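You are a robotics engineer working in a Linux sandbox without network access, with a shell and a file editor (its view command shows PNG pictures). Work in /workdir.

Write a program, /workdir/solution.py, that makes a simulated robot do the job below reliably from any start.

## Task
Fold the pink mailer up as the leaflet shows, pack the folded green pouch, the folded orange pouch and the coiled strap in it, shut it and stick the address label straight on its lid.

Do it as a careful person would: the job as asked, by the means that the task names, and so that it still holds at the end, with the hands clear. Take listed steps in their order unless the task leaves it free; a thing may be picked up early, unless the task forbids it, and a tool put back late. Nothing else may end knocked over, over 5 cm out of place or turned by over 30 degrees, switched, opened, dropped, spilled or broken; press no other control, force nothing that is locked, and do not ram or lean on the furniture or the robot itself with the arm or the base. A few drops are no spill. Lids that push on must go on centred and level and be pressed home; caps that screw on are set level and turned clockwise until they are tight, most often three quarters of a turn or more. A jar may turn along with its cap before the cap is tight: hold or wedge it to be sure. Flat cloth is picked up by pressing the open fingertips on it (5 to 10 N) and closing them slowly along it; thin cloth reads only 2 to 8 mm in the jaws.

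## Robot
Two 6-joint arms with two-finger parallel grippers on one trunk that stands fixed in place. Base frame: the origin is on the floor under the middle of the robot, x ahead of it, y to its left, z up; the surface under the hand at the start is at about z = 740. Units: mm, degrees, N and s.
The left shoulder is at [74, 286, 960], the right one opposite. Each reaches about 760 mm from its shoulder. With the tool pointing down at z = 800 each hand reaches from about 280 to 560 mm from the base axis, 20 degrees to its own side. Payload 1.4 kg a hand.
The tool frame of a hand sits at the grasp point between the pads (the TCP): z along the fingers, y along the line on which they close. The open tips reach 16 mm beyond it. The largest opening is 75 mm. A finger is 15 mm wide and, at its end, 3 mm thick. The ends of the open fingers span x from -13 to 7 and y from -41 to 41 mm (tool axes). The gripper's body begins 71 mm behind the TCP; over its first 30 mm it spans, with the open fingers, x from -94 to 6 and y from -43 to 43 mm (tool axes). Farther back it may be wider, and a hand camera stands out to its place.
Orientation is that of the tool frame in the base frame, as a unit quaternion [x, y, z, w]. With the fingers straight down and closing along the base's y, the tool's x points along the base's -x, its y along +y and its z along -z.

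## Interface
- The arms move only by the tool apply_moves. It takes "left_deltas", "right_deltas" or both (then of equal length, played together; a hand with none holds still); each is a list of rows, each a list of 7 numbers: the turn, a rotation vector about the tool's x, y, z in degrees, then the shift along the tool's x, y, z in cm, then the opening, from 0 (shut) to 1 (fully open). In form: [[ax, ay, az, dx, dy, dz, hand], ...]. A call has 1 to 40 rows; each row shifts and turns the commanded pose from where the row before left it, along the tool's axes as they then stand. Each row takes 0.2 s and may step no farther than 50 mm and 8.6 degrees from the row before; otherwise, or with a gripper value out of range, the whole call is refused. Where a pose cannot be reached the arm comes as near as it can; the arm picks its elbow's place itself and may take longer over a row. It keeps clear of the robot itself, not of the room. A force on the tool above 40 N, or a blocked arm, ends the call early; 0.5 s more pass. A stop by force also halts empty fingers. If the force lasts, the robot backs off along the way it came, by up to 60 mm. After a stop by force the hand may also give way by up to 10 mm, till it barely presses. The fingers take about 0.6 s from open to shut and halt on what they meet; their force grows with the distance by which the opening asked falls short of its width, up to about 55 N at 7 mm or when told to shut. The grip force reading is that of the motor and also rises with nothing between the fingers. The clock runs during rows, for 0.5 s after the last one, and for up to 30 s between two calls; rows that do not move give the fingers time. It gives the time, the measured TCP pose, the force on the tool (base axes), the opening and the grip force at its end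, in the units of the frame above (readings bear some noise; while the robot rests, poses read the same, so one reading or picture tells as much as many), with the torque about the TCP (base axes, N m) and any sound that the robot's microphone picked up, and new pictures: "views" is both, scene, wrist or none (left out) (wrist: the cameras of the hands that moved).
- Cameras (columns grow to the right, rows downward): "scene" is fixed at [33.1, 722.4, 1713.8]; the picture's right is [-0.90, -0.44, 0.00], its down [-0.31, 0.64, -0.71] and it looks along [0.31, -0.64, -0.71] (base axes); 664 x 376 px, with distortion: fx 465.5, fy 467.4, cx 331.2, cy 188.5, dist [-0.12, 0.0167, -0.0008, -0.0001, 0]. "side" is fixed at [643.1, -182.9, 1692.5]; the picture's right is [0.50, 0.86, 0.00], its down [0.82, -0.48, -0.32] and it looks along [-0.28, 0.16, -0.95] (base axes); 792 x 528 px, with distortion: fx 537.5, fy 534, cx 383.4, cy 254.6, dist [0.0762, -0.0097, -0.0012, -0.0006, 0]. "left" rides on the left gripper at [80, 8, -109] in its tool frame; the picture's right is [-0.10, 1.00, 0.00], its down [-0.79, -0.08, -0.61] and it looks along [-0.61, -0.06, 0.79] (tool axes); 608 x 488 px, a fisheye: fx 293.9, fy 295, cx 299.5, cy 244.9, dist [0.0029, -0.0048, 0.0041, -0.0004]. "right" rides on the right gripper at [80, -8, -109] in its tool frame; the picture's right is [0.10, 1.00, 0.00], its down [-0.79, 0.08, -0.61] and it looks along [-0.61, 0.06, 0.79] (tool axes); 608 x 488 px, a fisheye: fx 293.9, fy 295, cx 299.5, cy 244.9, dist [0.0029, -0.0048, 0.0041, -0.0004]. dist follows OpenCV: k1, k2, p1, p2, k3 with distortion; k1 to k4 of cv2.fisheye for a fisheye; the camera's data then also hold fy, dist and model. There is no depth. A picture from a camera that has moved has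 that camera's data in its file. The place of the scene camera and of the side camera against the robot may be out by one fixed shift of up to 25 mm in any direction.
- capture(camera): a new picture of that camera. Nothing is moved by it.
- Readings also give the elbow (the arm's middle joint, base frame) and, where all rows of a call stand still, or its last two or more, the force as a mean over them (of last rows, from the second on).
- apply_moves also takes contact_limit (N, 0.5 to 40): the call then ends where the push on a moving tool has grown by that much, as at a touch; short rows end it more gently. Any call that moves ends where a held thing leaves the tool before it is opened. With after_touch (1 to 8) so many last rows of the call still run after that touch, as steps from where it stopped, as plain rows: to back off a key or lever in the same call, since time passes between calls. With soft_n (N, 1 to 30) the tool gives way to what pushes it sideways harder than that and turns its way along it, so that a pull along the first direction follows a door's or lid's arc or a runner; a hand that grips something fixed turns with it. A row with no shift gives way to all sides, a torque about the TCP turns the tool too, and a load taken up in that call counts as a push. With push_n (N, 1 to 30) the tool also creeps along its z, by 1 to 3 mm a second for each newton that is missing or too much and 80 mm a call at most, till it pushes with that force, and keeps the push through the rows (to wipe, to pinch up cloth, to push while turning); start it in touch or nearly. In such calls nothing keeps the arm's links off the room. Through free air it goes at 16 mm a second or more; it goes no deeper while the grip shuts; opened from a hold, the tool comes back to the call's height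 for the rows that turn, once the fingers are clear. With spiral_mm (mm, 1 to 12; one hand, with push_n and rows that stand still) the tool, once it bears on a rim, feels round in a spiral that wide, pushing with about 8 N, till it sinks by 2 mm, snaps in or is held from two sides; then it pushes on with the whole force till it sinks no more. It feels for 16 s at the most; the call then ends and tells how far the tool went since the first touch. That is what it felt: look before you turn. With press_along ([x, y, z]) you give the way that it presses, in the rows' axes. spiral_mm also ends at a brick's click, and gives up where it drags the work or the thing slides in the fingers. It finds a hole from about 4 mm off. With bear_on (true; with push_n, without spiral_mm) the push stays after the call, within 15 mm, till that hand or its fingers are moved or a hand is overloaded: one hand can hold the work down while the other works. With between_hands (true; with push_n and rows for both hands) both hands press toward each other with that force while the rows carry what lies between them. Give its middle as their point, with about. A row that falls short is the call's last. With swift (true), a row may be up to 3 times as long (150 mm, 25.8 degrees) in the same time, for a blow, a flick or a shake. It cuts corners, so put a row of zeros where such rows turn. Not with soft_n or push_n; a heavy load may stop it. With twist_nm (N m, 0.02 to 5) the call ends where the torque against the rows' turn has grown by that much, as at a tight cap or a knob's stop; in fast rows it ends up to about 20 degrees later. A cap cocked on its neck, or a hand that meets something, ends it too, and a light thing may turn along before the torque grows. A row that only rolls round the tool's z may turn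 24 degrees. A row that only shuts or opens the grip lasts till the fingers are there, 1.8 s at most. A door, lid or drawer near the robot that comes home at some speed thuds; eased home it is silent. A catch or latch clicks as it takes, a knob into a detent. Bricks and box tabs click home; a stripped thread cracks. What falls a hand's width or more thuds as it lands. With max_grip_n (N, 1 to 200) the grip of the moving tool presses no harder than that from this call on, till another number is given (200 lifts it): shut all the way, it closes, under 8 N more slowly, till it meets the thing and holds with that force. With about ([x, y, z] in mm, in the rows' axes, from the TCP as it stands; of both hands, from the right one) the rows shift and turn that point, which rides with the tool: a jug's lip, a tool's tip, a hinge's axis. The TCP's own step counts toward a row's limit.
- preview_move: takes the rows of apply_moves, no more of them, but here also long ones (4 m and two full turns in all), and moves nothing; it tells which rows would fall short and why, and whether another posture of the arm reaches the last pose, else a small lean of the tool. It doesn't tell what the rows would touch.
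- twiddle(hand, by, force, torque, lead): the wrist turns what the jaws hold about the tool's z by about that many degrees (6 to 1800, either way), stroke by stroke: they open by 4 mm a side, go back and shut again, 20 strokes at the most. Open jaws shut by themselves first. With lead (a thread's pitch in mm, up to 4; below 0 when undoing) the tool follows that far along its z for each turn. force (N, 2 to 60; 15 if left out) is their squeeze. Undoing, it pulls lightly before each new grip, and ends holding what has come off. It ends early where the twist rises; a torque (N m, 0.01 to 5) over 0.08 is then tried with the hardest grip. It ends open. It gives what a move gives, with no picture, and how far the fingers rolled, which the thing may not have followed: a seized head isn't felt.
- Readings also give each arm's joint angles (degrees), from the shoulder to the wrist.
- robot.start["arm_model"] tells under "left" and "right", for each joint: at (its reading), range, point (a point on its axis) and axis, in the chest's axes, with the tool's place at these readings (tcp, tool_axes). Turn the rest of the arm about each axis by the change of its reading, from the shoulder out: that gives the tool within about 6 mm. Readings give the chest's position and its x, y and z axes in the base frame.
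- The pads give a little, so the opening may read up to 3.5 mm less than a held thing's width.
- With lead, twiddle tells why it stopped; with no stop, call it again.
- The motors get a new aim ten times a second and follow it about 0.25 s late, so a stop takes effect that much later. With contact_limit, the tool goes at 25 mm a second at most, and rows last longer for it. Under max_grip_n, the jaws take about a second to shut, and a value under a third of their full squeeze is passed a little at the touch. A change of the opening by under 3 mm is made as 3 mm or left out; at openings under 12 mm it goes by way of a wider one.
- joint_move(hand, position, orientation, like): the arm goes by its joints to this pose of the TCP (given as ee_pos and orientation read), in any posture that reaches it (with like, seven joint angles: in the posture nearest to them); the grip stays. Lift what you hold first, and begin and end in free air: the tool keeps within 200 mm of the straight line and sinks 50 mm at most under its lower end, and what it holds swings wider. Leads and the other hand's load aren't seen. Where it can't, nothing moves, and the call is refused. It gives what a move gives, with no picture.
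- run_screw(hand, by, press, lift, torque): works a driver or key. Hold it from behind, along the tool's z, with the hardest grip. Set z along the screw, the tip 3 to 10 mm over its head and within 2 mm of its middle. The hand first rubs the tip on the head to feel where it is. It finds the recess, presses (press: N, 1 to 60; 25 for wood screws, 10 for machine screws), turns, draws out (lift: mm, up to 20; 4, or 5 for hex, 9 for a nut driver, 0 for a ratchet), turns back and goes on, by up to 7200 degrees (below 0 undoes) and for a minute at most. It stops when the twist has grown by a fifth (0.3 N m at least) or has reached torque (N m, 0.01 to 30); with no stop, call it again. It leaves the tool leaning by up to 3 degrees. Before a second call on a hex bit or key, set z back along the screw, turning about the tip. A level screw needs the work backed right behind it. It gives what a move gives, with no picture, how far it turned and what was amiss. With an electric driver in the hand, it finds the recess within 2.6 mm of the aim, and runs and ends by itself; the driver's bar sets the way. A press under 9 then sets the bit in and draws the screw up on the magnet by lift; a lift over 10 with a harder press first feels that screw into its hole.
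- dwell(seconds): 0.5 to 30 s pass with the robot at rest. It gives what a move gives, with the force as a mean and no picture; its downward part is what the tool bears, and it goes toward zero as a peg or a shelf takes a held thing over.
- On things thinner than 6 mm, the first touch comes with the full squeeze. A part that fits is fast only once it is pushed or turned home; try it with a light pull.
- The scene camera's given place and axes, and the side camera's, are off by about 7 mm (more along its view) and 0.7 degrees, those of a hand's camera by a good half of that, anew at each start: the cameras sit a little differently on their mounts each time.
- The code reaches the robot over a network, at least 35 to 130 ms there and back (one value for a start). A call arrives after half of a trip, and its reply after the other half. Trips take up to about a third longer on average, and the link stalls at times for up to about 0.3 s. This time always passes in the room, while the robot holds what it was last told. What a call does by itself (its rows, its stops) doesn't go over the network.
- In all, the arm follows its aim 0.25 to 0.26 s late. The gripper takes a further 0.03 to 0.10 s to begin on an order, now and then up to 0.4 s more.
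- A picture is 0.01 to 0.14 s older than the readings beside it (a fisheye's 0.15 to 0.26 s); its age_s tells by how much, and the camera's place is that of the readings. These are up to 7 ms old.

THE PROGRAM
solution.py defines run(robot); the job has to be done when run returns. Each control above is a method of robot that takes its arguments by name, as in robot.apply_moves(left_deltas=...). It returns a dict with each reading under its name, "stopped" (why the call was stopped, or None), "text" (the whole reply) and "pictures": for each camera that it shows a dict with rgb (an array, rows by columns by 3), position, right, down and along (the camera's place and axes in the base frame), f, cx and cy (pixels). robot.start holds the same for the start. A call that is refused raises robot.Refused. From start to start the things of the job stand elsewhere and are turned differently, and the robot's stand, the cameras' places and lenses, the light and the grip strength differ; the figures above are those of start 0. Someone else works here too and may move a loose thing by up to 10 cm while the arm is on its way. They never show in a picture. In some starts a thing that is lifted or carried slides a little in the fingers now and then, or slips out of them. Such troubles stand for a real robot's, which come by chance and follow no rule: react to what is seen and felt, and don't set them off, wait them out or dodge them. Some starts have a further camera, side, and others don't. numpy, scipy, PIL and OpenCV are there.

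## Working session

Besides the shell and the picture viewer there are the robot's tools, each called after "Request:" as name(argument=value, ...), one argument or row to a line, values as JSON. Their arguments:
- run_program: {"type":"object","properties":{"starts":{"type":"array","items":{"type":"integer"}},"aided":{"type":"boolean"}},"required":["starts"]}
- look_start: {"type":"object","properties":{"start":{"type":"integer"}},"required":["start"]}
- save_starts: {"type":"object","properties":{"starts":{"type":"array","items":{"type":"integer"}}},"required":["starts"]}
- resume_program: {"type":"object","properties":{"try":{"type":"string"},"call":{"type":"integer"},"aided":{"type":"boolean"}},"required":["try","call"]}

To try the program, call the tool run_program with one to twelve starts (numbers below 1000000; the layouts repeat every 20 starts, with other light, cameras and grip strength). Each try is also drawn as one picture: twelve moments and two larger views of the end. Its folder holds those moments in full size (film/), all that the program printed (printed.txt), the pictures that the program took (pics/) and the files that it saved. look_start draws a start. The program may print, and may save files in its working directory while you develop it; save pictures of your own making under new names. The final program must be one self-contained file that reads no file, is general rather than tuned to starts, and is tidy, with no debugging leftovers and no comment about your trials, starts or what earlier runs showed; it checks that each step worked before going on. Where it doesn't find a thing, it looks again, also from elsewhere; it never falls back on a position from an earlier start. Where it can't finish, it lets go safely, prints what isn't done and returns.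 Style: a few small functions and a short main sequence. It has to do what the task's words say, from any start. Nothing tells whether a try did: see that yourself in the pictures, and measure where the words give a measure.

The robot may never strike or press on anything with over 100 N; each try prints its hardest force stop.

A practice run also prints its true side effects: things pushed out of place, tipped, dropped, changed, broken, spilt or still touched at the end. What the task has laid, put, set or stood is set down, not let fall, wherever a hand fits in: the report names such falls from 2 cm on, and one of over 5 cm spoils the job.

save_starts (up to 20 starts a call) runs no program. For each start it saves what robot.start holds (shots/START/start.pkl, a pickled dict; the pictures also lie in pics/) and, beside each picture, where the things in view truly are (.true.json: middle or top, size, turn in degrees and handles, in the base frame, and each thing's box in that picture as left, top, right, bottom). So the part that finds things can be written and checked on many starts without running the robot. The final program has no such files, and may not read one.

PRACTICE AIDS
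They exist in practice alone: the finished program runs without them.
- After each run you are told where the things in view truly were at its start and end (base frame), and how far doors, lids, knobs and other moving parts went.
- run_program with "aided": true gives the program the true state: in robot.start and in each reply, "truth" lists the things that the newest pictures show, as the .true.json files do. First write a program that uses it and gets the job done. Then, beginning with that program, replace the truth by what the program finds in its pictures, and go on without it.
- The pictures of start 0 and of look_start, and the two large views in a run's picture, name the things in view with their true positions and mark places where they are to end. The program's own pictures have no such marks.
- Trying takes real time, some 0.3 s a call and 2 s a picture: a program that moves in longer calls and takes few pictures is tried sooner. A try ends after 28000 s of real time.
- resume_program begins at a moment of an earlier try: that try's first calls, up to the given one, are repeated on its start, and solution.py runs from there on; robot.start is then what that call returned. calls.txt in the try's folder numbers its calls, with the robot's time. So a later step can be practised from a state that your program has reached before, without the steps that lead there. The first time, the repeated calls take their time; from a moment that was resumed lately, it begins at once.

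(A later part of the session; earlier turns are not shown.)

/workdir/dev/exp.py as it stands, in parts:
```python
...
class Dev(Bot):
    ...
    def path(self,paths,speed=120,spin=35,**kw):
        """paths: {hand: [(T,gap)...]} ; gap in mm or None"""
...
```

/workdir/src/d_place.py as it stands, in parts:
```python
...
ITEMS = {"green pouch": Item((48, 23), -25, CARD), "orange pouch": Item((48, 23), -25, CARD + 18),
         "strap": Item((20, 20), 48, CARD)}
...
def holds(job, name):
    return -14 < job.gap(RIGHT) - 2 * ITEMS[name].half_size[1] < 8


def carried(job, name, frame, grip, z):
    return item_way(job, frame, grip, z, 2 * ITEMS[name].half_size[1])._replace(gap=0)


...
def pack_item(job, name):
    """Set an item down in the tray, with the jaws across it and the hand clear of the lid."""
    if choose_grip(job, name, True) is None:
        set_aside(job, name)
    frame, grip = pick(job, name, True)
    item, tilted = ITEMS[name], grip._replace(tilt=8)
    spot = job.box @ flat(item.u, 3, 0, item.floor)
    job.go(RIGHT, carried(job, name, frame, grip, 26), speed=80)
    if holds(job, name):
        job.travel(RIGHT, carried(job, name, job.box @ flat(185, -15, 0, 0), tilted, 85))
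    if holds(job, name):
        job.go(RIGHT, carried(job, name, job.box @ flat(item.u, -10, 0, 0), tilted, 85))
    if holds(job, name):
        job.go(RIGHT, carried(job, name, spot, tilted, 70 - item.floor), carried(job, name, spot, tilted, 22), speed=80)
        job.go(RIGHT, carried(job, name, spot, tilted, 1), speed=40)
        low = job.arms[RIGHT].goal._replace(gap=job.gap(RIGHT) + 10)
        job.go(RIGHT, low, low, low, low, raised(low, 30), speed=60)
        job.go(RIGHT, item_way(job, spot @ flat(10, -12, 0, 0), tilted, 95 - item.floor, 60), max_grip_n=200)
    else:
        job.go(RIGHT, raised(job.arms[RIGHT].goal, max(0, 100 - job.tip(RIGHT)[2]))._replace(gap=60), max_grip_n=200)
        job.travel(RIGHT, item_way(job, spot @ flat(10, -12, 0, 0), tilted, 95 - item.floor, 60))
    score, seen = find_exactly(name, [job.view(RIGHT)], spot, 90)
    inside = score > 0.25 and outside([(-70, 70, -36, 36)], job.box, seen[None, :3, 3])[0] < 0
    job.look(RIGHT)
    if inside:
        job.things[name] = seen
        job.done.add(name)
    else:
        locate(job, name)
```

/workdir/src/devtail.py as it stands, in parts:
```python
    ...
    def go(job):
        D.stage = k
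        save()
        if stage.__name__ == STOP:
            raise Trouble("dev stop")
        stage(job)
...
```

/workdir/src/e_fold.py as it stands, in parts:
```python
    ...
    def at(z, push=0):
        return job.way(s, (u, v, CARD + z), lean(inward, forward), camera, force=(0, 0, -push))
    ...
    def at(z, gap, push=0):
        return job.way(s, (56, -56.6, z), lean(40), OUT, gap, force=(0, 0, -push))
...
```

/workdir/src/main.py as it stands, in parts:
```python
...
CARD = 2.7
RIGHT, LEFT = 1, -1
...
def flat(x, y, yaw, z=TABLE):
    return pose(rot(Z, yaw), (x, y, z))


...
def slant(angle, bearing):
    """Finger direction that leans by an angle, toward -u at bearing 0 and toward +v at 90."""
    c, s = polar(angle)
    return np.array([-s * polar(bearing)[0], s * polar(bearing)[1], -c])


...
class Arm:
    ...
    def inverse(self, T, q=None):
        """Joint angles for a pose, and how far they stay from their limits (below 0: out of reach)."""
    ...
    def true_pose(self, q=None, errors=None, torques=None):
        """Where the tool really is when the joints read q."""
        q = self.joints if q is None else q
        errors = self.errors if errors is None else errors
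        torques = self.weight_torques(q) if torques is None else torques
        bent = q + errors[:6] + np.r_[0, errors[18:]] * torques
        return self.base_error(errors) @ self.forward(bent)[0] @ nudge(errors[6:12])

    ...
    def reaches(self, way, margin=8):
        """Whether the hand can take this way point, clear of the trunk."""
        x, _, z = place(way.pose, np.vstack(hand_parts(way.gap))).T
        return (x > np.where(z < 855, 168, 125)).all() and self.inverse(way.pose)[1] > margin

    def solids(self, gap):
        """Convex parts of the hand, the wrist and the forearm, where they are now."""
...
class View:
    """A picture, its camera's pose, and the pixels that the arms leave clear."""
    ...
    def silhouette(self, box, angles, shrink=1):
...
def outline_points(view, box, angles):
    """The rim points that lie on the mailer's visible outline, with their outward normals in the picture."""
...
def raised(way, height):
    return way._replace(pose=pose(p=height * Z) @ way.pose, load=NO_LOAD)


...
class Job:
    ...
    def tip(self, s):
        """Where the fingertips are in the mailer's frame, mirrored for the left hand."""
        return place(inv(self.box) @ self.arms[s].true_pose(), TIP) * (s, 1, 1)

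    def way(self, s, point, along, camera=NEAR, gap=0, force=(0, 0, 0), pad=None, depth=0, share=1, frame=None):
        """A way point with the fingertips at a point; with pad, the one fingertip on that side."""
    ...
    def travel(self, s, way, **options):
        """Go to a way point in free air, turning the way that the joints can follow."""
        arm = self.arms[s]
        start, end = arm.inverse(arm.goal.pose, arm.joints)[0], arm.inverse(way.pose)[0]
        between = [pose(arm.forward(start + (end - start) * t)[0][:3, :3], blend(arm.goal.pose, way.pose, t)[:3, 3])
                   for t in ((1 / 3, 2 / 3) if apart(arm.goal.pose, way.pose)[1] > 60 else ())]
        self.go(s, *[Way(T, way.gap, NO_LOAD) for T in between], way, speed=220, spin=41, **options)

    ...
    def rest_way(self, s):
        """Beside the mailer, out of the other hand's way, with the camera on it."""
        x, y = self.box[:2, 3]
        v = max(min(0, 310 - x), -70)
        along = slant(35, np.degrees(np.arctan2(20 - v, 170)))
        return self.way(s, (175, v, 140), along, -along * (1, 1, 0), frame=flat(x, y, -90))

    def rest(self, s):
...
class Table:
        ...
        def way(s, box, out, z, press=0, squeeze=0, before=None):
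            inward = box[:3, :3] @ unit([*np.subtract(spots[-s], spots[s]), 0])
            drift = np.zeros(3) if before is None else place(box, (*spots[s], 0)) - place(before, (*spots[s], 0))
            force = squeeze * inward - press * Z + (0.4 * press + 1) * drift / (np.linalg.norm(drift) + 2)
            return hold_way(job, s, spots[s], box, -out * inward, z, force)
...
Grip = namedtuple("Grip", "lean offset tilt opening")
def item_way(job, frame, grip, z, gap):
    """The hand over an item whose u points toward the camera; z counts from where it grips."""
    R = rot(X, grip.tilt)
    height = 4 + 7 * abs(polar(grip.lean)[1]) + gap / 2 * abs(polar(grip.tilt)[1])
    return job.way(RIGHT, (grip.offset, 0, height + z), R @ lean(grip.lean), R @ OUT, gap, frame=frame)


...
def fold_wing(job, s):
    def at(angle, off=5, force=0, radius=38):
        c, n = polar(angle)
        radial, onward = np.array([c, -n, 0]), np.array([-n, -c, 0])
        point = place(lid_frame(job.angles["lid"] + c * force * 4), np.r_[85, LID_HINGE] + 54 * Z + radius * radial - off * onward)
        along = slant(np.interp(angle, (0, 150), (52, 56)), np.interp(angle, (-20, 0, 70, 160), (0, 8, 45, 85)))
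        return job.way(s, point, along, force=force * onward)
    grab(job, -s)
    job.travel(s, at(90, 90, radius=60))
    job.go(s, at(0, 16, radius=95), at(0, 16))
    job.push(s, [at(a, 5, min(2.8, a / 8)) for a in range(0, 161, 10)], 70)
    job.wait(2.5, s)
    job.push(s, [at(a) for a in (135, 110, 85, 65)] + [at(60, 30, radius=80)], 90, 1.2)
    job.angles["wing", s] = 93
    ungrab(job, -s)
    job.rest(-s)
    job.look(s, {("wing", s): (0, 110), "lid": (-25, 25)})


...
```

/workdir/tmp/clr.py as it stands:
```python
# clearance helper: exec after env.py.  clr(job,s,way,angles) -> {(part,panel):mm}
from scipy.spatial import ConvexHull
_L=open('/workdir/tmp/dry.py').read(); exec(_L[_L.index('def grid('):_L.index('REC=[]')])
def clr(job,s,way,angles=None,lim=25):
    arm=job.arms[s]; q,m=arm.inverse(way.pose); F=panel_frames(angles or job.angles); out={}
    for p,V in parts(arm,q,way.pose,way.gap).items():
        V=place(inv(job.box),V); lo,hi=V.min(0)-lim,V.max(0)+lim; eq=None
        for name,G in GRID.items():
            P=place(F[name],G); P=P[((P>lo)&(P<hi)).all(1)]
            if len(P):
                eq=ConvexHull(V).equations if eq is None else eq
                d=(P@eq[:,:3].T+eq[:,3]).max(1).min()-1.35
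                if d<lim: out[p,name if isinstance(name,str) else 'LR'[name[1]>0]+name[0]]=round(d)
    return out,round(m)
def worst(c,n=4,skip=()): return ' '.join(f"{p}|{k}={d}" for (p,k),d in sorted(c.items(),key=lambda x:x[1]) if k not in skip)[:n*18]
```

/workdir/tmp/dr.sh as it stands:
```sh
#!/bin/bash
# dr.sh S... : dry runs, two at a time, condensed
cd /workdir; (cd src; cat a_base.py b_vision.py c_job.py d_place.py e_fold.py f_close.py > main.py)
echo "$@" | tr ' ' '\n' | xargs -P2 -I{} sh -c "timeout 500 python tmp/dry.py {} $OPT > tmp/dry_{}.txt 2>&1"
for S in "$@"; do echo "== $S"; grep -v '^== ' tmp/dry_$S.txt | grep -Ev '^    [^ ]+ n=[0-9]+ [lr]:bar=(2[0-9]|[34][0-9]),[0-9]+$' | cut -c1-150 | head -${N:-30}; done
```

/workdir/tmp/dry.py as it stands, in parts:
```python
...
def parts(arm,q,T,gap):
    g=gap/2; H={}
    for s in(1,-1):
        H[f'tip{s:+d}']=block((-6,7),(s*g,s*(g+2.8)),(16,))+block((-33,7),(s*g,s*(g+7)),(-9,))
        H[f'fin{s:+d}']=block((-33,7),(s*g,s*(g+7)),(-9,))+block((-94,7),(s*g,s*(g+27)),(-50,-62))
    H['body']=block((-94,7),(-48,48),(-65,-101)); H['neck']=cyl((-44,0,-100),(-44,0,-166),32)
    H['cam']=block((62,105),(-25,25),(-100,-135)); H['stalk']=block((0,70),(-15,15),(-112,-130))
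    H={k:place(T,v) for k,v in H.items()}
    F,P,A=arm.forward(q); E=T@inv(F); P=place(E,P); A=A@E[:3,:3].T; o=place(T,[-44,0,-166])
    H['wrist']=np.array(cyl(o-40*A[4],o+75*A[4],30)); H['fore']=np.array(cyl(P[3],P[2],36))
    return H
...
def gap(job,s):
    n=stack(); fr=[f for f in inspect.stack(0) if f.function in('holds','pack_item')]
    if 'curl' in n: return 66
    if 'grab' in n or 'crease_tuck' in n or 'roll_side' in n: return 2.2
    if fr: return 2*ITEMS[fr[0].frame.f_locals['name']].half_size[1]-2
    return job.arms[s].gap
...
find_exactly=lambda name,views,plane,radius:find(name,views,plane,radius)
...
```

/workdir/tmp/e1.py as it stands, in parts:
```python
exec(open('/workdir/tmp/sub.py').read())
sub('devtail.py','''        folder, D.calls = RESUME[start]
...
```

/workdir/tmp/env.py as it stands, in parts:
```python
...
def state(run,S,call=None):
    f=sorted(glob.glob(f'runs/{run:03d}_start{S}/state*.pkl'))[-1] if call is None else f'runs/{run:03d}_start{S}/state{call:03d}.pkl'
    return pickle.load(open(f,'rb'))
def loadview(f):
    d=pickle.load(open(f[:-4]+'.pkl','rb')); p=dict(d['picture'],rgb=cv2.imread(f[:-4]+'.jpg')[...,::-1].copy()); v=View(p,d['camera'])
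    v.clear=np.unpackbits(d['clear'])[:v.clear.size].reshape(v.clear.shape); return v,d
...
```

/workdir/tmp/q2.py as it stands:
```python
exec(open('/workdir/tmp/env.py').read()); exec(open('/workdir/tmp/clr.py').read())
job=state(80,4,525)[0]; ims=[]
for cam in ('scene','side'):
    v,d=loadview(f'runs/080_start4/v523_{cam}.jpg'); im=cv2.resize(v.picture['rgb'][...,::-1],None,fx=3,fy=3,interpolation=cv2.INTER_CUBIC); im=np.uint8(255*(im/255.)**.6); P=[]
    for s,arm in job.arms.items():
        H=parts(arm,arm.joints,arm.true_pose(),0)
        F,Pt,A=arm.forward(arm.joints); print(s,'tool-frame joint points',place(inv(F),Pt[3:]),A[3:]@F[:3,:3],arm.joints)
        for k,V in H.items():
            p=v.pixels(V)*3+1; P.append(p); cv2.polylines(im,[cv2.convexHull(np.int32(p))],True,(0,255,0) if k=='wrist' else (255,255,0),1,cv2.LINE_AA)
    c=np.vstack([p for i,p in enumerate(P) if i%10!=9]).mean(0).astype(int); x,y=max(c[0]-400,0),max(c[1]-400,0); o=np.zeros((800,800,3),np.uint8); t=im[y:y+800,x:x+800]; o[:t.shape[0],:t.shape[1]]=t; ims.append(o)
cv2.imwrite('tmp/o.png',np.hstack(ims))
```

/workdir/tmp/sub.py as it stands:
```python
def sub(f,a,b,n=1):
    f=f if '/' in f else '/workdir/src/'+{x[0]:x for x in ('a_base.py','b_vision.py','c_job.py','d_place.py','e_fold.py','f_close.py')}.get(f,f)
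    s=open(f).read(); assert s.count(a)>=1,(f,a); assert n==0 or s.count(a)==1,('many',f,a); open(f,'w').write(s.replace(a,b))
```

View /workdir/tmp/o.png

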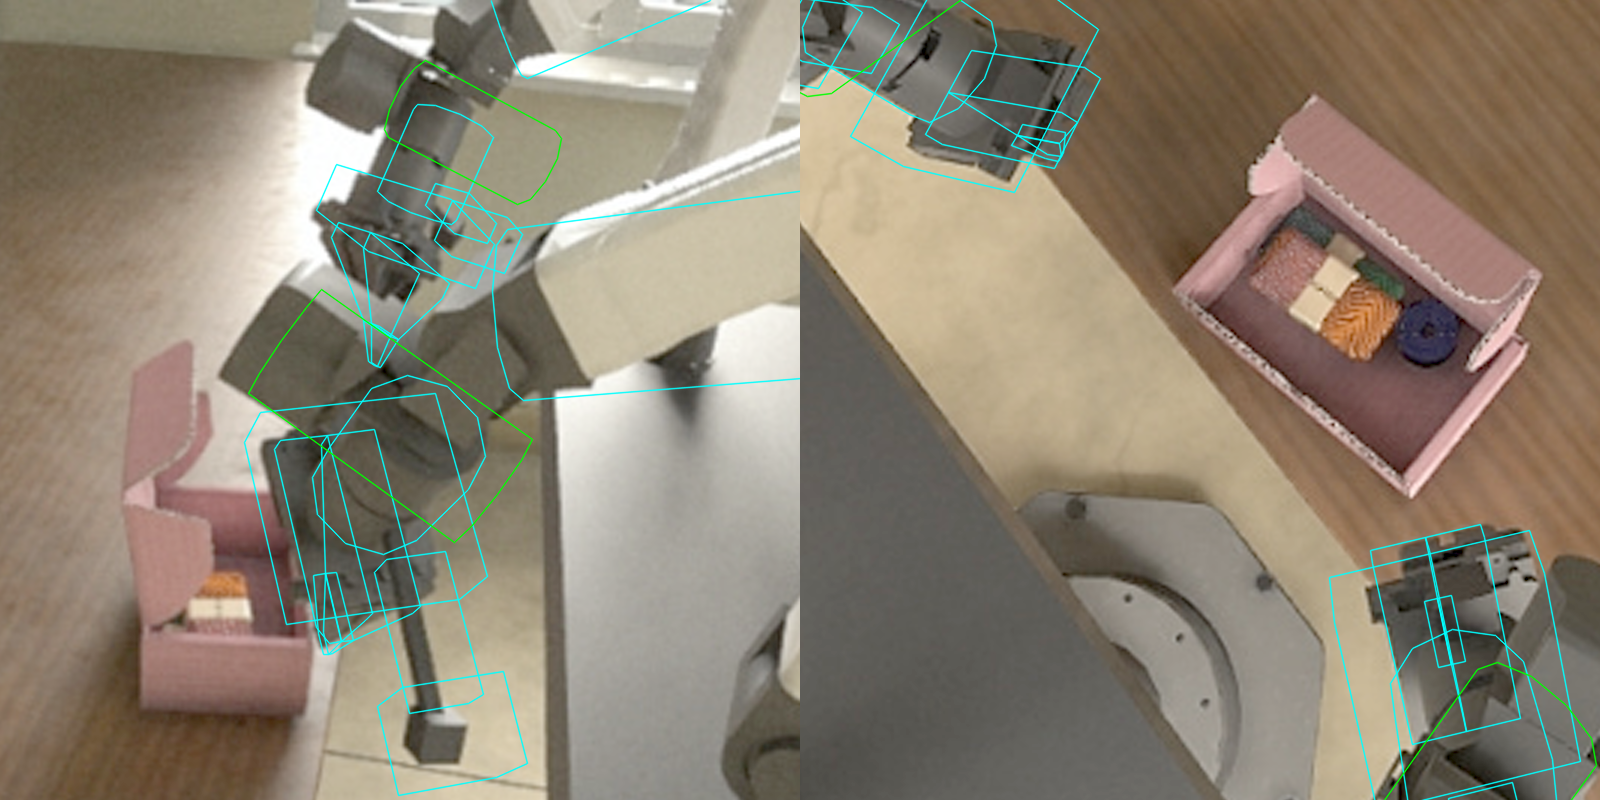

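```bash
cd /workdir; sed -i "s/H\['wrist'\]=np.array(cyl(o-40\*A\[4\],o+75\*A\[4\],30))/d=unit(P[4]-o); H['wrist']=np.array(cyl(o-30*d,o+92*d,30))/" tmp/dry.py; grep -c "o+92" tmp/dry.py; python3 tmp/q2.py >/dev/null; python3 -c "
import cv2; im=cv2.imread('/workdir/tmp/o.png'); cv2.imwrite('/workdir/tmp/o.png',im[:600,150:650])"
cat > tmp/q1.py <<'E'
exec(open('/workdir/tmp/env.py').read()); exec(open('/workdir/tmp/clr.py').read())
job=state(80,4,377)[0]; job.angles.update(back=90,front=90,lid=0)
for box in ((385,17,-82),(400,-120,-90)):
  job.box=flat(*box); print(box)
  for name,u,v,ln,tilt,turn in [('green pouch',-25,3,14,8,0),('green pouch',-25,3,22,8,0),('green pouch',-25,8,22,12,0),('green pouch',-25,10,32,10,0),('green pouch',-25,12,32,14,0),('green pouch',-25,3,22,8,-15),('green pouch',-25,3,22,8,-30),('green pouch',-25,3,22,0,-30),('green pouch',-38,3,30,0,-90),('strap',48,3,14,8,0),('strap',48,6,22,10,0),('strap',48,6,30,8,0),('strap',48,6,22,8,-20),('strap',35,-5,32,0,-90)]:
    spot=job.box@flat(u,v,turn,CARD); g=Grip(ln,10 if name!='strap' else 0,tilt,75); C={}
    for z in (1,20,45,70):
        c,m=clr(job,1,item_way(job,spot,g,z,56 if name!='strap' else 50))
        for k,d in c.items(): C[k]=min(C.get(k,99),d)
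    print(' ',name[:5],u,v,ln,tilt,turn,'ik',m,worst(C,4,('base',)))
E
python3 tmp/q1.py
```

```text
1
(385, 17, -82)
  green -25 3 14 8 0 ik 46 wrist|tuck=-7 fin+1|front=1 fin-1|lid=6 fin-1|Lwing=9 fin-1|tuck=9 fin-1
  green -25 3 22 8 0 ik 55 wrist|tuck=-8 fin+1|front=-2 fin-1|lid=6 fin-1|tuck=9 fin-1|back=10 fin-
  green -25 8 22 12 0 ik 59 fin+1|front=-2 wrist|tuck=-1 fin-1|lid=5 fin-1|tuck=9 fin-1|back=10 body
  green -25 10 32 10 0 ik 63 wrist|tuck=-9 fin-1|lid=0 fin+1|front=1 fin-1|back=4 fin-1|tuck=5 body|f
  green -25 12 32 14 0 ik 63 fin+1|front=0 wrist|tuck=0 fin-1|lid=2 fin-1|back=6 body|front=7 fin-1|t
  green -25 3 22 8 -15 ik 58 fin+1|front=-5 fin-1|lid=-1 fin-1|tuck=-1 wrist|tuck=0 body|lid=6 body|t
  green -25 3 22 8 -30 ik 59 fin+1|front=-8 fin-1|lid=-6 fin-1|tuck=-6 body|lid=1 body|tuck=1 wrist|t
  green -25 3 22 0 -30 ik 55 fin-1|lid=-13 wrist|tuck=-12 fin-1|tuck=-11 body|lid=-8 body|tuck=-8 fin
  green -38 3 30 0 -90 ik 58 fin+1|Ltop=-3 fin+1|Linner=-3 fin+1|Lfront ear=1 fin+1|Louter=2 fin+1|fr
  strap 48 3 14 8 0 ik 51 wrist|tuck=-10 fin+1|front=2 fin-1|lid=9 fin-1|Rwing=11 fin-1|tuck=12 bo
  strap 48 6 22 10 0 ik 58 wrist|tuck=-7 fin+1|front=1 fin+1|Rtop=8 fin+1|Rinner=8 fin-1|lid=8 fin-
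  strap 48 6 30 8 0 ik 56 wrist|tuck=-14 fin+1|Rtop=-1 fin+1|Rinner=-1 fin+1|front=2 fin+1|Rfront 
  strap 48 6 22 8 -20 ik 62 fin-1|lid=-6 fin-1|tuck=-6 wrist|tuck=-5 fin+1|front=-2 body|lid=0 body|
  strap 35 -5 32 0 -90 ik 65 fin-1|Rtop=1 fin-1|Rinner=1 fin-1|Rfront ear=5 fin-1|Router=7 fin+1|fron
(400, -120, -90)
  green -25 3 14 8 0 ik 54 wrist|tuck=-10 fin+1|front=1 fin-1|lid=6 fin-1|Lwing=9 fin-1|tuck=9 fin-
  green -25 3 22 8 0 ik 57 wrist|tuck=-11 fin+1|front=-2 fin-1|lid=6 fin-1|tuck=9 fin-1|back=10 fin
  green -25 8 22 12 0 ik 57 wrist|tuck=-4 fin+1|front=-2 fin-1|lid=5 fin-1|tuck=9 fin-1|back=10 body
  green -25 10 32 10 0 ik 53 wrist|tuck=-12 fin-1|lid=0 fin+1|front=1 fin-1|back=4 fin-1|tuck=5 body|
  green -25 12 32 14 0 ik 53 wrist|tuck=-4 fin+1|front=0 fin-1|lid=2 fin-1|back=6 body|front=7 fin-1|
  green -25 3 22 8 -15 ik 60 fin+1|front=-5 wrist|tuck=-3 fin-1|lid=-1 fin-1|tuck=-1 body|lid=6 body|
  green -25 3 22 8 -30 ik 60 fin+1|front=-8 fin-1|lid=-6 fin-1|tuck=-6 body|lid=1 body|tuck=1 wrist|t
  green -25 3 22 0 -30 ik 61 wrist|tuck=-16 fin-1|lid=-13 fin-1|tuck=-11 body|lid=-8 body|tuck=-8 fin
  green -38 3 30 0 -90 ik 59 fin+1|Ltop=-3 fin+1|Linner=-3 fin+1|Lfront ear=1 fin+1|Louter=2 fin+1|fr
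  strap 48 3 14 8 0 ik 51 wrist|tuck=-13 fin+1|front=2 fin-1|lid=9 fin-1|Rwing=11 fin-1|tuck=12 bo
  strap 48 6 22 10 0 ik 47 wrist|tuck=-11 fin+1|front=1 fin+1|Rtop=8 fin+1|Rinner=8 fin-1|lid=8 fin
  strap 48 6 30 8 0 ik 43 wrist|tuck=-15 fin+1|Rtop=-1 fin+1|Rinner=-1 fin+1|front=2 fin+1|Rfront 
  strap 48 6 22 8 -20 ik 55 wrist|tuck=-9 fin-1|lid=-6 fin-1|tuck=-6 fin+1|front=-2 body|lid=0 body|
  strap 35 -5 32 0 -90 ik 46 fin-1|Rtop=1 fin-1|Rinner=1 fin-1|Rfront ear=5 fin-1|Router=7 fin+1|fron
```

View /workdir/tmp/o.png

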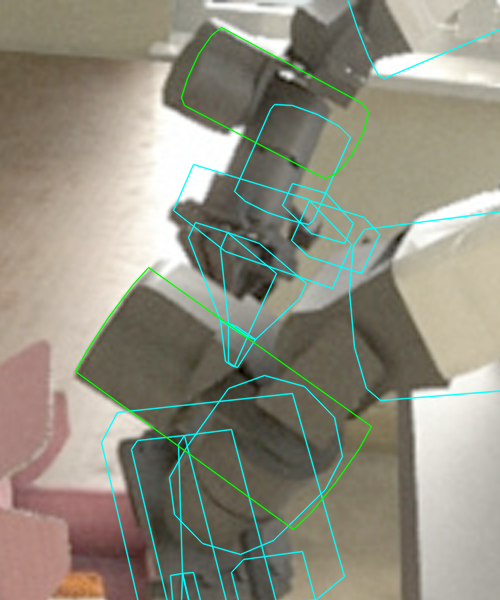

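```bash
cd /workdir; cat > tmp/q1.py <<'E'
exec(open('/workdir/tmp/env.py').read()); exec(open('/workdir/tmp/clr.py').read())
job=state(80,4,377)[0]; job.angles.update(back=90,front=90,lid=0)
job.box=flat(400,-100,-90)
for name,u,ln in (('green pouch',-25,14),('green pouch',-25,22),('strap',48,14),('strap',48,6)):
  print(name,ln)
  for z in (85,60,45,32,20,10,1):
    best=[]
    for v in range(-20,15,3):
      for tilt in (8,11,14,17):
        spot=job.box@flat(u,v,0,CARD); g=Grip(ln,10 if name!='strap' else 0,tilt,75)
        c,m=clr(job,1,item_way(job,spot,g,z,54 if name!='strap' else 48),lim=16); c={k:d for k,d in c.items() if k[1]!='base'}
        best.append((min(list(c.values())+[15])-tilt/100,v,tilt,worst(c,3)))
    print('  ',z,max(best)[1:])
E
time python3 tmp/q1.py
```

```text
green pouch 14
   85 (-5, 8, '')
   60 (-5, 8, '')
   45 (-2, 11, '')
   32 (7, 17, 'fin+1|front=14')
   20 (10, 17, 'fin+1|front=8 wrist|tuck=9 fin-1|lid=11')
   10 (13, 17, 'fin+1|front=4 wrist|tuck=6 fin-1|lid=8 tip-1|back=12 f')
   1 (10, 14, 'fin+1|front=1 wrist|tuck=1 fin-1|lid=8 fin-1|back=12 f')
green pouch 22
   85 (-5, 8, '')
   60 (-5, 8, '')
   45 (-5, 8, 'wrist|tuck=15 tip+1|front=16 fin+1|front=16')
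   32 (4, 14, 'fin-1|lid=12 fin+1|front=13 wrist|tuck=15')
   20 (13, 17, 'fin-1|lid=7 fin+1|front=9 wrist|tuck=9 tip-1|back=11 t')
   10 (13, 17, 'fin+1|front=3 wrist|tuck=5 fin-1|lid=7 tip-1|back=11 f')
   1 (10, 14, 'fin+1|front=-1 wrist|tuck=0 fin-1|lid=7 body|front=9 f')
strap 14
   85 (-2, 8, '')
   60 (-2, 8, '')
   45 (-8, 11, 'wrist|tuck=15 tip+1|front=16 fin+1|front=16')
   32 (4, 17, 'fin+1|front=14 wrist|tuck=14')
   20 (7, 17, 'wrist|tuck=7 fin+1|front=8')
   10 (10, 17, 'fin+1|front=4 wrist|tuck=5')
   1 (13, 17, 'fin+1|front=1 wrist|tuck=3 body|front=10 fin-1|lid=11 ')
strap 6
   85 (-2, 8, '')
   60 (-8, 8, 'wrist|tuck=15')
   45 (-5, 14, 'wrist|tuck=16')
   32 (1, 17, 'fin+1|front=13')
   20 (7, 17, 'wrist|tuck=8 fin+1|front=9')
   10 (10, 17, 'fin+1|front=5 wrist|tuck=5')
   1 (13, 17, 'fin+1|front=1 wrist|tuck=3 fin-1|lid=12')
real	0m9.240s
user	0m9.316s
sys	0m0.055s
```

```bash
cd /workdir; cat > tmp/q1.py <<'E'
exec(open('/workdir/tmp/env.py').read()); exec(open('/workdir/tmp/clr.py').read())
job=state(80,4,525)[0]; v0,d=loadview('runs/080_start4/v521_right.jpg'); arm=job.arms[1]; ims=[]
job.angles.update({'lid':0,'tuck':70,('wing',1):90,('wing',-1):90})
for u,v,z,sl,b in ((175,10,235,45,5),(175,20,215,50,0),(160,20,260,35,0)):
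    ms=[]
    for box in ((385,17,-90),(420,-150,-90),(420,60,-90),(360,0,-90)):
        job.box=flat(*box); along=slant(sl,b); w=job.way(1,(u,v,z),along,-along*(1,1,0)); q,m=arm.inverse(w.pose); ms.append((round(m),arm.reaches(w)))
    job.box=flat(400,0,-90); w=job.way(1,(u,v,z),along,-along*(1,1,0)); arm.joints=arm.inverse(w.pose)[0]
    view=View(v0.picture,arm.true_pose()@arm.camera,arm.solids(0)[2:-2]+job.arms[-1].solids(0))
    im=np.dstack([view.clear*120+view.silhouette(job.box,job.angles)*100]*3).astype(np.uint8)
    ch,px,n,bb=outline_points(view,job.box,job.angles)
    for p in px: cv2.circle(im,tuple(np.int32(p)),2,(0,255,0),-1)
    ims.append(im[::1,60:540]); print(u,v,z,sl,ms,len(ch))
cv2.imwrite('tmp/o.png',np.hstack(ims))
E
python3 tmp/q1.py
```

```text
175 10 235 45 [(27, np.True_), (-5, np.False_), (31, np.True_), (25, np.True_)] 223
175 20 215 50 [(26, np.True_), (-11, np.False_), (31, np.True_), (24, np.True_)] 218
160 20 260 35 [(14, np.True_), (-10, np.False_), (13, np.True_), (14, np.True_)] 217
```

View /workdir/tmp/o.png

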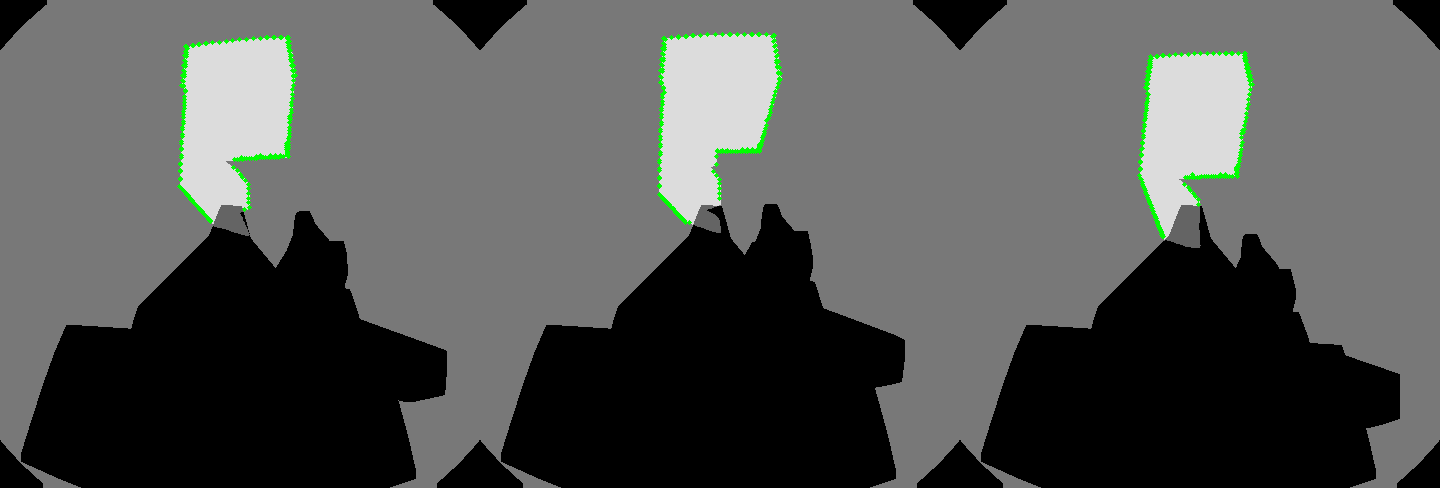

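```bash
cd /workdir; sed -i 's/for u,v,z,sl,b in .*/for u,v,z,sl,b in ((175,-20,200,40,15),(160,-10,215,38,15),(165,-30,230,40,22)):/; s/-along\*(1,1,0))/-along*(1,1,0),75)/g; s/arm.solids(0)\[2/arm.solids(75)[2/' tmp/q1.py; python3 tmp/q1.py
```

```text
175 -20 200 40 [(43, np.True_), (17, np.True_), (47, np.True_), (41, np.True_)] 279
160 -10 215 38 [(40, np.True_), (16, np.True_), (42, np.True_), (39, np.True_)] 291
165 -30 230 40 [(43, np.True_), (18, np.True_), (47, np.True_), (41, np.True_)] 258
```

View /workdir/tmp/o.png

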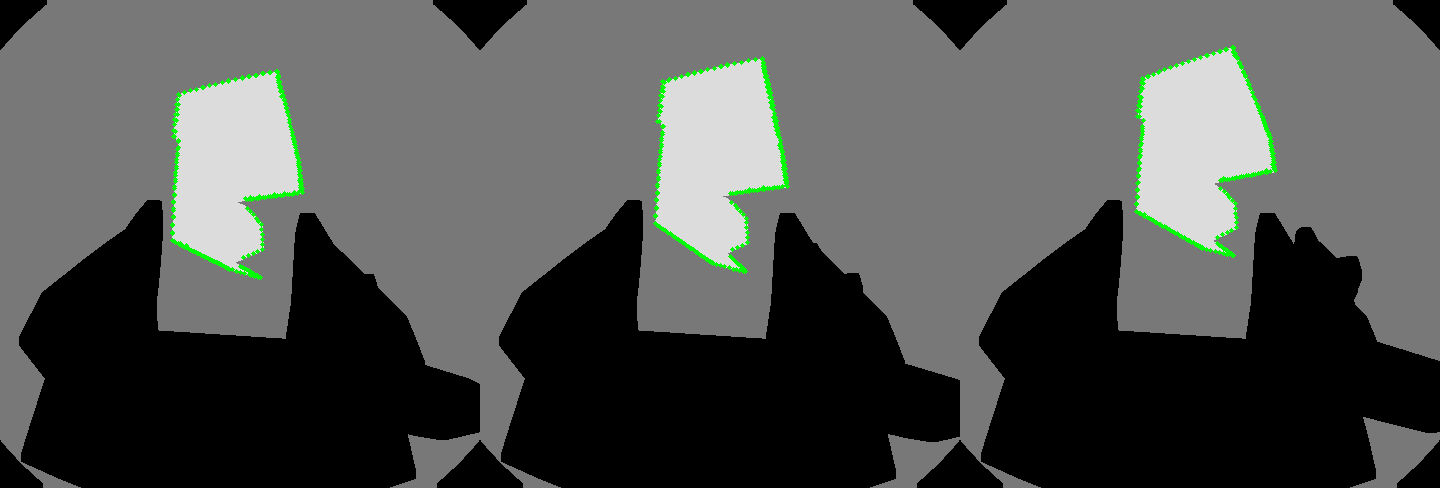

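```bash
cd /workdir
python3 - <<'E'
exec(open('/workdir/tmp/sub.py').read())
sub('c','''        v = max(min(0, 310 - x), -70)
        along = slant(35, np.degrees(np.arctan2(20 - v, 170)))
        return self.way(s, (175, v, 140), along, -along * (1, 1, 0), frame=flat(x, y, -90))
''','''        v, z, leaning, gap = (-25, 190, 40, 75) if "tray" in self.done else (max(min(0, 310 - x), -70), 140, 35, 0)
        along = slant(leaning, np.degrees(np.arctan2(20 - v, 170)))
        return self.way(s, (175, v, z), along, -along * (1, 1, 0), gap, frame=flat(x, y, -90))
''')
s=open('/workdir/src/d_place.py').read()
a=s.index('    item, tilted = ITEMS[name], grip._replace(tilt=8)')
b=s.index('    inside = score > 0.25')
s=s[:a]+'''    item, tilted = ITEMS[name], grip._replace(tilt=16)

    def over(z, u=item.u):
        v = np.interp(item.floor + z, (3, 23, 50, 85), (11, 8, -3, -8))
        return carried(job, name, job.box @ flat(u, v, 0, item.floor), tilted, z)

    top = 88 - item.floor
    job.go(RIGHT, carried(job, name, frame, grip, 26), speed=80)
    if holds(job, name):
        job.travel(RIGHT, over(top, 185))
    if holds(job, name):
        job.go(RIGHT, over(top))
    if holds(job, name):
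        job.go(RIGHT, over(50 - item.floor), over(20), speed=80)
        job.go(RIGHT, over(0), speed=40)
        job.go(RIGHT, *[over(z)._replace(gap=job.gap(RIGHT) + 9) for z in (0, 0, 0, 0, 20, 50 - item.floor)], speed=60)
    else:
        job.go(RIGHT, raised(job.arms[RIGHT].goal, max(0, 100 - job.tip(RIGHT)[2])))
    job.travel(RIGHT, over(top + 10, item.u + 10)._replace(gap=66), max_grip_n=200)
    score, seen = find_exactly(name, [job.view(RIGHT)], job.box @ flat(item.u, 0, 0, item.floor), 90)
'''+s[b:]
open('/workdir/src/d_place.py','w').write(s)
sub('f','job.go(s, at(0, 16, radius=95), at(0, 16))','job.go(s, at(0, 26, radius=95), at(0, 24))')
E
grep -n "EXPECT" tmp/dry.py | cut -c1-60; sed -n 113,131p tmp/dry.py; sed -n 150,164p tmp/dry.py; OPT="hits" N=70 tmp/dr.sh 3
```

```text
112:EXPECT={'prop_side':lambda j,s:{('outer',s):45,('top',s)
116:        if n in EXPECT: job.angles.update(EXPECT[n](job,
def look(job,s,unsure=None):
    job.rest(s); job.view(s)
    for n in stack():
        if n in EXPECT: job.angles.update(EXPECT[n](job,s))
Job.look=look
Job.view=lambda job,s:(job.wait(.2,s),job.call('capture',camera=job.arms[s].name))[1] and None
Job.fixed_views=lambda job:[]
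def gap(job,s):
    n=stack(); fr=[f for f in inspect.stack(0) if f.function in('holds','pack_item')]
    if 'curl' in n: return 66
    if 'grab' in n or 'crease_tuck' in n or 'roll_side' in n: return 2.2
    if fr: return 2*ITEMS[fr[0].frame.f_locals['name']].half_size[1]-2
    return job.arms[s].gap
Job.gap=gap
fa=felt_angle
felt_angle=lambda job,end:fa(job,end)*0+150
Arm.true_pose0=Arm.true_pose
def tp(arm,q=None,*a):
    return arm.goal.pose if q is None and hasattr(arm,'goal') else arm.true_pose0(q,*a)
        V.append(View(p,camera_pose(p),[x for h,a in A.items() for x in (a.solids(75)[2:-2] if h==cam else a.solids(75))]))
    return T0(V,box,things)
fake=Fake()
for name in """choose_stations pick set_aside slide_blank curl_side lift_back bend_back shove lift_front bend_front fold_ears prop_side roll_side seat_side pack_item fold_wing crease_tuck bend_tuck shut_lid push_mailer stick_label""".split():
    def mk(f,name):
        def g(job,*a,**k):
            if VERB or name in('set_aside','slide_blank','push_mailer'): print(f'{fake.t:4.0f} {fake.n}',name,*[x for x in a if isinstance(x,(int,str))],xyy(job.box))
            out=f(job,*a,**k)
            if name=='choose_stations': print('stations',*map(xyy,job.stations))
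            if name=='pick' and VERB: print('   grip',xyy(out[0]),tuple(out[1]))
            if name=='set_aside': print('   ->',xyy(job.things[a[0]]))
            return out
        return g
    if name in globals(): globals()[name]=mk(globals()[name],name)
print('== start',S,{k:xyy(v) for k,v in W.items()}); t0=time.time(); run(fake); print('time',round(fake.t),'calls',fake.n,'cpu',round(time.time()-t0))
== 3
stations (335,0,-90) (395,0,-90)
  70 58 set_aside orange pouch (325,188,-99)
   -> (396,-324,-154)
  84 70 set_aside strap (325,188,-99)
   -> (348,-420,-173)
  98 82 set_aside green pouch (325,188,-99)
   -> (516,-330,-154)
 117 98 slide_blank (325,188,-99)
    bend_back:1391 n=7 r:tuck=-6,fin+1,6
    bend_back:1392 n=14 r:tuck=-7,fin+1,0
    bend_back:1401 n=17 r:back=-7,fin-1,0 r:lid=-31,neck,0 r:Rwing=-31,neck,0 r:tuck=-22,neck,0 r:Rback ear=1,fin-1,6
    shove:1415 n=9 r:lid=-19,body,6 r:Rwing=-19,body,6 l:lid=-19,body,6 l:Lwing=-19,body,6 r:back=-11,fin+1,6 r:Rback ear=-11,fin+1,6 l:back=-11,fin-1
    bend_front:1460 n=14 r:front=-2,fin+1,4 r:Rfront ear=-1,fin+1,4
    fold_ears:1513>fold_ear:1496 n=4 r:Rback ear=1,fin+1,3
    fold_ears:1510>hold:1255 n=9 r:Rfront ear=7,body,2
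    fold_ears:1513>fold_ear:1496 n=4 l:Lback ear=1,fin-1,3
    fold_ears:1514>release:1259 n=10 r:Rfront ear=7,body,0
    roll_side:1637>hold:1255 n=9 r:Rfront ear=7,body,2
    roll_side:1641>true_up_walls:1531 n=5 l:Lwing=1,fin-1,2
    roll_side:1641>true_up_walls:1532 n=7 l:Lwing=0,fin-1,0
    roll_side:1642>raise_side:1594 n=11 l:Linner=-2,fin+1,2
    roll_side:1642>raise_side:1597 n=8 r:tuck=5,wrist,0 l:Linner=-12,fin+1,6
    roll_side:1642>raise_side:1597 n=2 l:Linner=-14,fin+1,1 r:tuck=5,wrist,0 l:Lwing=0,fin-1,1
    roll_side:1642>raise_side:1597 n=2 l:Linner=-17,body,1 l:Lwing=0,fin-1,0 r:tuck=5,wrist,0
    roll_side:1642>raise_side:1597 n=2 l:Linner=-19,body,0 r:tuck=5,wrist,1
    roll_side:1642>raise_side:1597 n=5 l:Linner=-16,body,0 r:tuck=5,wrist,0 l:Louter=1,fin+1,4 l:Ltop=-2,fin+1,4
    roll_side:1644>seat_side:1617 n=11 l:Louter=-2,fin+1,0 l:Ltop=-7,fin+1,0 l:Linner=-12,fin+1,10 r:tuck=5,wrist,0 l:Lfront ear=0,fin+1,10 l:Lback ea
    roll_side:1644>seat_side:1619 n=4 r:tuck=5,wrist,0
    roll_side:1644>seat_side:1621 n=8 l:Linner=-13,fin+1,6 l:Lfront ear=-4,fin+1,6 l:Lback ear=-4,fin+1,6
    roll_side:1644>seat_side:1629 n=3 l:Linner=-7,fin-1,0
    roll_side:1636>prop_side:1558>hold:1255 n=9 l:front=6,body,2
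    roll_side:1636>prop_side:1566>release:1259 n=10 l:front=6,body,0
    roll_side:1637>hold:1255 n=9 l:Louter=6,body,2 l:Ltop=6,body,2 l:Linner=6,body,2
    roll_side:1642>raise_side:1594 n=11 r:Rinner=-2,fin-1,2
    roll_side:1642>raise_side:1597 n=8 l:Louter=6,body,0 l:Ltop=6,body,0 l:Linner=6,body,0 l:tuck=5,wrist,0 r:Rinner=-12,fin-1,6
    roll_side:1642>raise_side:1597 n=2 r:Rinner=-14,fin-1,1 l:Louter=6,body,0 l:Ltop=6,body,0 l:Linner=6,body,0 l:tuck=6,wrist,0 r:Rwing=0,fin+1,1
    roll_side:1642>raise_side:1597 n=2 r:Rwing=0,fin+1,0 r:Rinner=-17,body,1 l:Louter=6,body,0 l:Ltop=6,body,0 l:Linner=6,body,0 l:tuck=5,wrist,1
    roll_side:1642>raise_side:1597 n=2 r:Rinner=-19,body,0 l:Louter=6,body,0 l:Ltop=6,body,0 l:Linner=6,body,0 l:tuck=5,wrist,0
    roll_side:1642>raise_side:1597 n=5 r:Rinner=-16,body,0 l:Louter=6,body,0 l:Ltop=6,body,0 l:Linner=6,body,0 l:tuck=5,wrist,0 r:Router=1,fin-1,4 r:R
    roll_side:1644>seat_side:1617 n=11 r:Router=-2,fin-1,0 r:Rtop=-7,fin-1,0 r:Rinner=-11,fin-1,10 l:Louter=6,body,0 l:Ltop=6,body,0 l:Linner=6,body,0
    roll_side:1644>seat_side:1619 n=4 l:Louter=6,body,0 l:Ltop=6,body,0 l:Linner=6,body,0 l:tuck=5,wrist,0
    roll_side:1644>seat_side:1621 n=8 r:Rinner=-14,fin+1,6 r:Rfront ear=-4,fin-1,6 r:Rback ear=-4,fin-1,6
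    roll_side:1644>seat_side:1629 n=3 r:Rinner=-7,fin+1,0
    roll_side:1648>release:1259 n=6 l:Louter=6,body,0 l:Ltop=6,body,0 l:Linner=6,body,0
    pack_item:1233 n=9 r:front=-1,fin+1,0
    pack_item:1233 n=9 r:front=0,fin+1,0
    fold_wing:1686>grab:1268 n=4 r:front=-1,fin+1,0
    fold_wing:1686>grab:1271 n=4 r:front=-1,fin+1,0
    fold_wing:1689 n=18 r:front=-1,fin+1,0
    fold_wing:1691 n=12 r:front=-1,fin+1,0
    fold_wing:1693>ungrab:1276 n=7 r:front=-1,fin+1,0
    fold_wing:1686>grab:1268 n=4 l:front=-1,fin+1,0
    fold_wing:1686>grab:1271 n=4 l:front=-1,fin+1,0
    fold_wing:1689 n=18 l:front=-1,fin+1,0
    fold_wing:1691 n=12 l:front=-1,fin+1,0
    fold_wing:1693>ungrab:1276 n=7 l:front=-1,fin+1,0
    crease_tuck:1713>grab:1268 n=4 l:front=-1,fin+1,0
    crease_tuck:1713>grab:1271 n=4 l:front=-1,fin+1,0
    crease_tuck:1718 n=12 l:front=-1,fin+1,0 r:Rwing=-2,fin+1,11
    crease_tuck:1720 n=9 l:front=-1,fin+1,0
    crease_tuck:1724>ungrab:1276 n=7 l:front=-1,fin+1,0
    bend_tuck:1742>grab:1268 n=4 l:front=-1,fin+1,0
    bend_tuck:1742>grab:1271 n=4 l:front=-1,fin+1,0
    bend_tuck:1744>drag:1702 n=11 l:front=-2,fin-1,4 l:Lwing=-12,body,6 l:tuck=2,body,6
    bend_tuck:1747 n=13 l:front=-1,fin+1,0
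    bend_tuck:1750 n=8 l:front=-1,fin+1,0
    bend_tuck:1752>ungrab:1276 n=7 l:front=-1,fin+1,0
    shut_lid:1774 n=9 r:tuck=-10,fin-1,6
    shut_lid:1779 n=3 r:tuck=-14,fin-1,2
    shut_lid:1780 n=4 r:tuck=-14,fin-1,0
```

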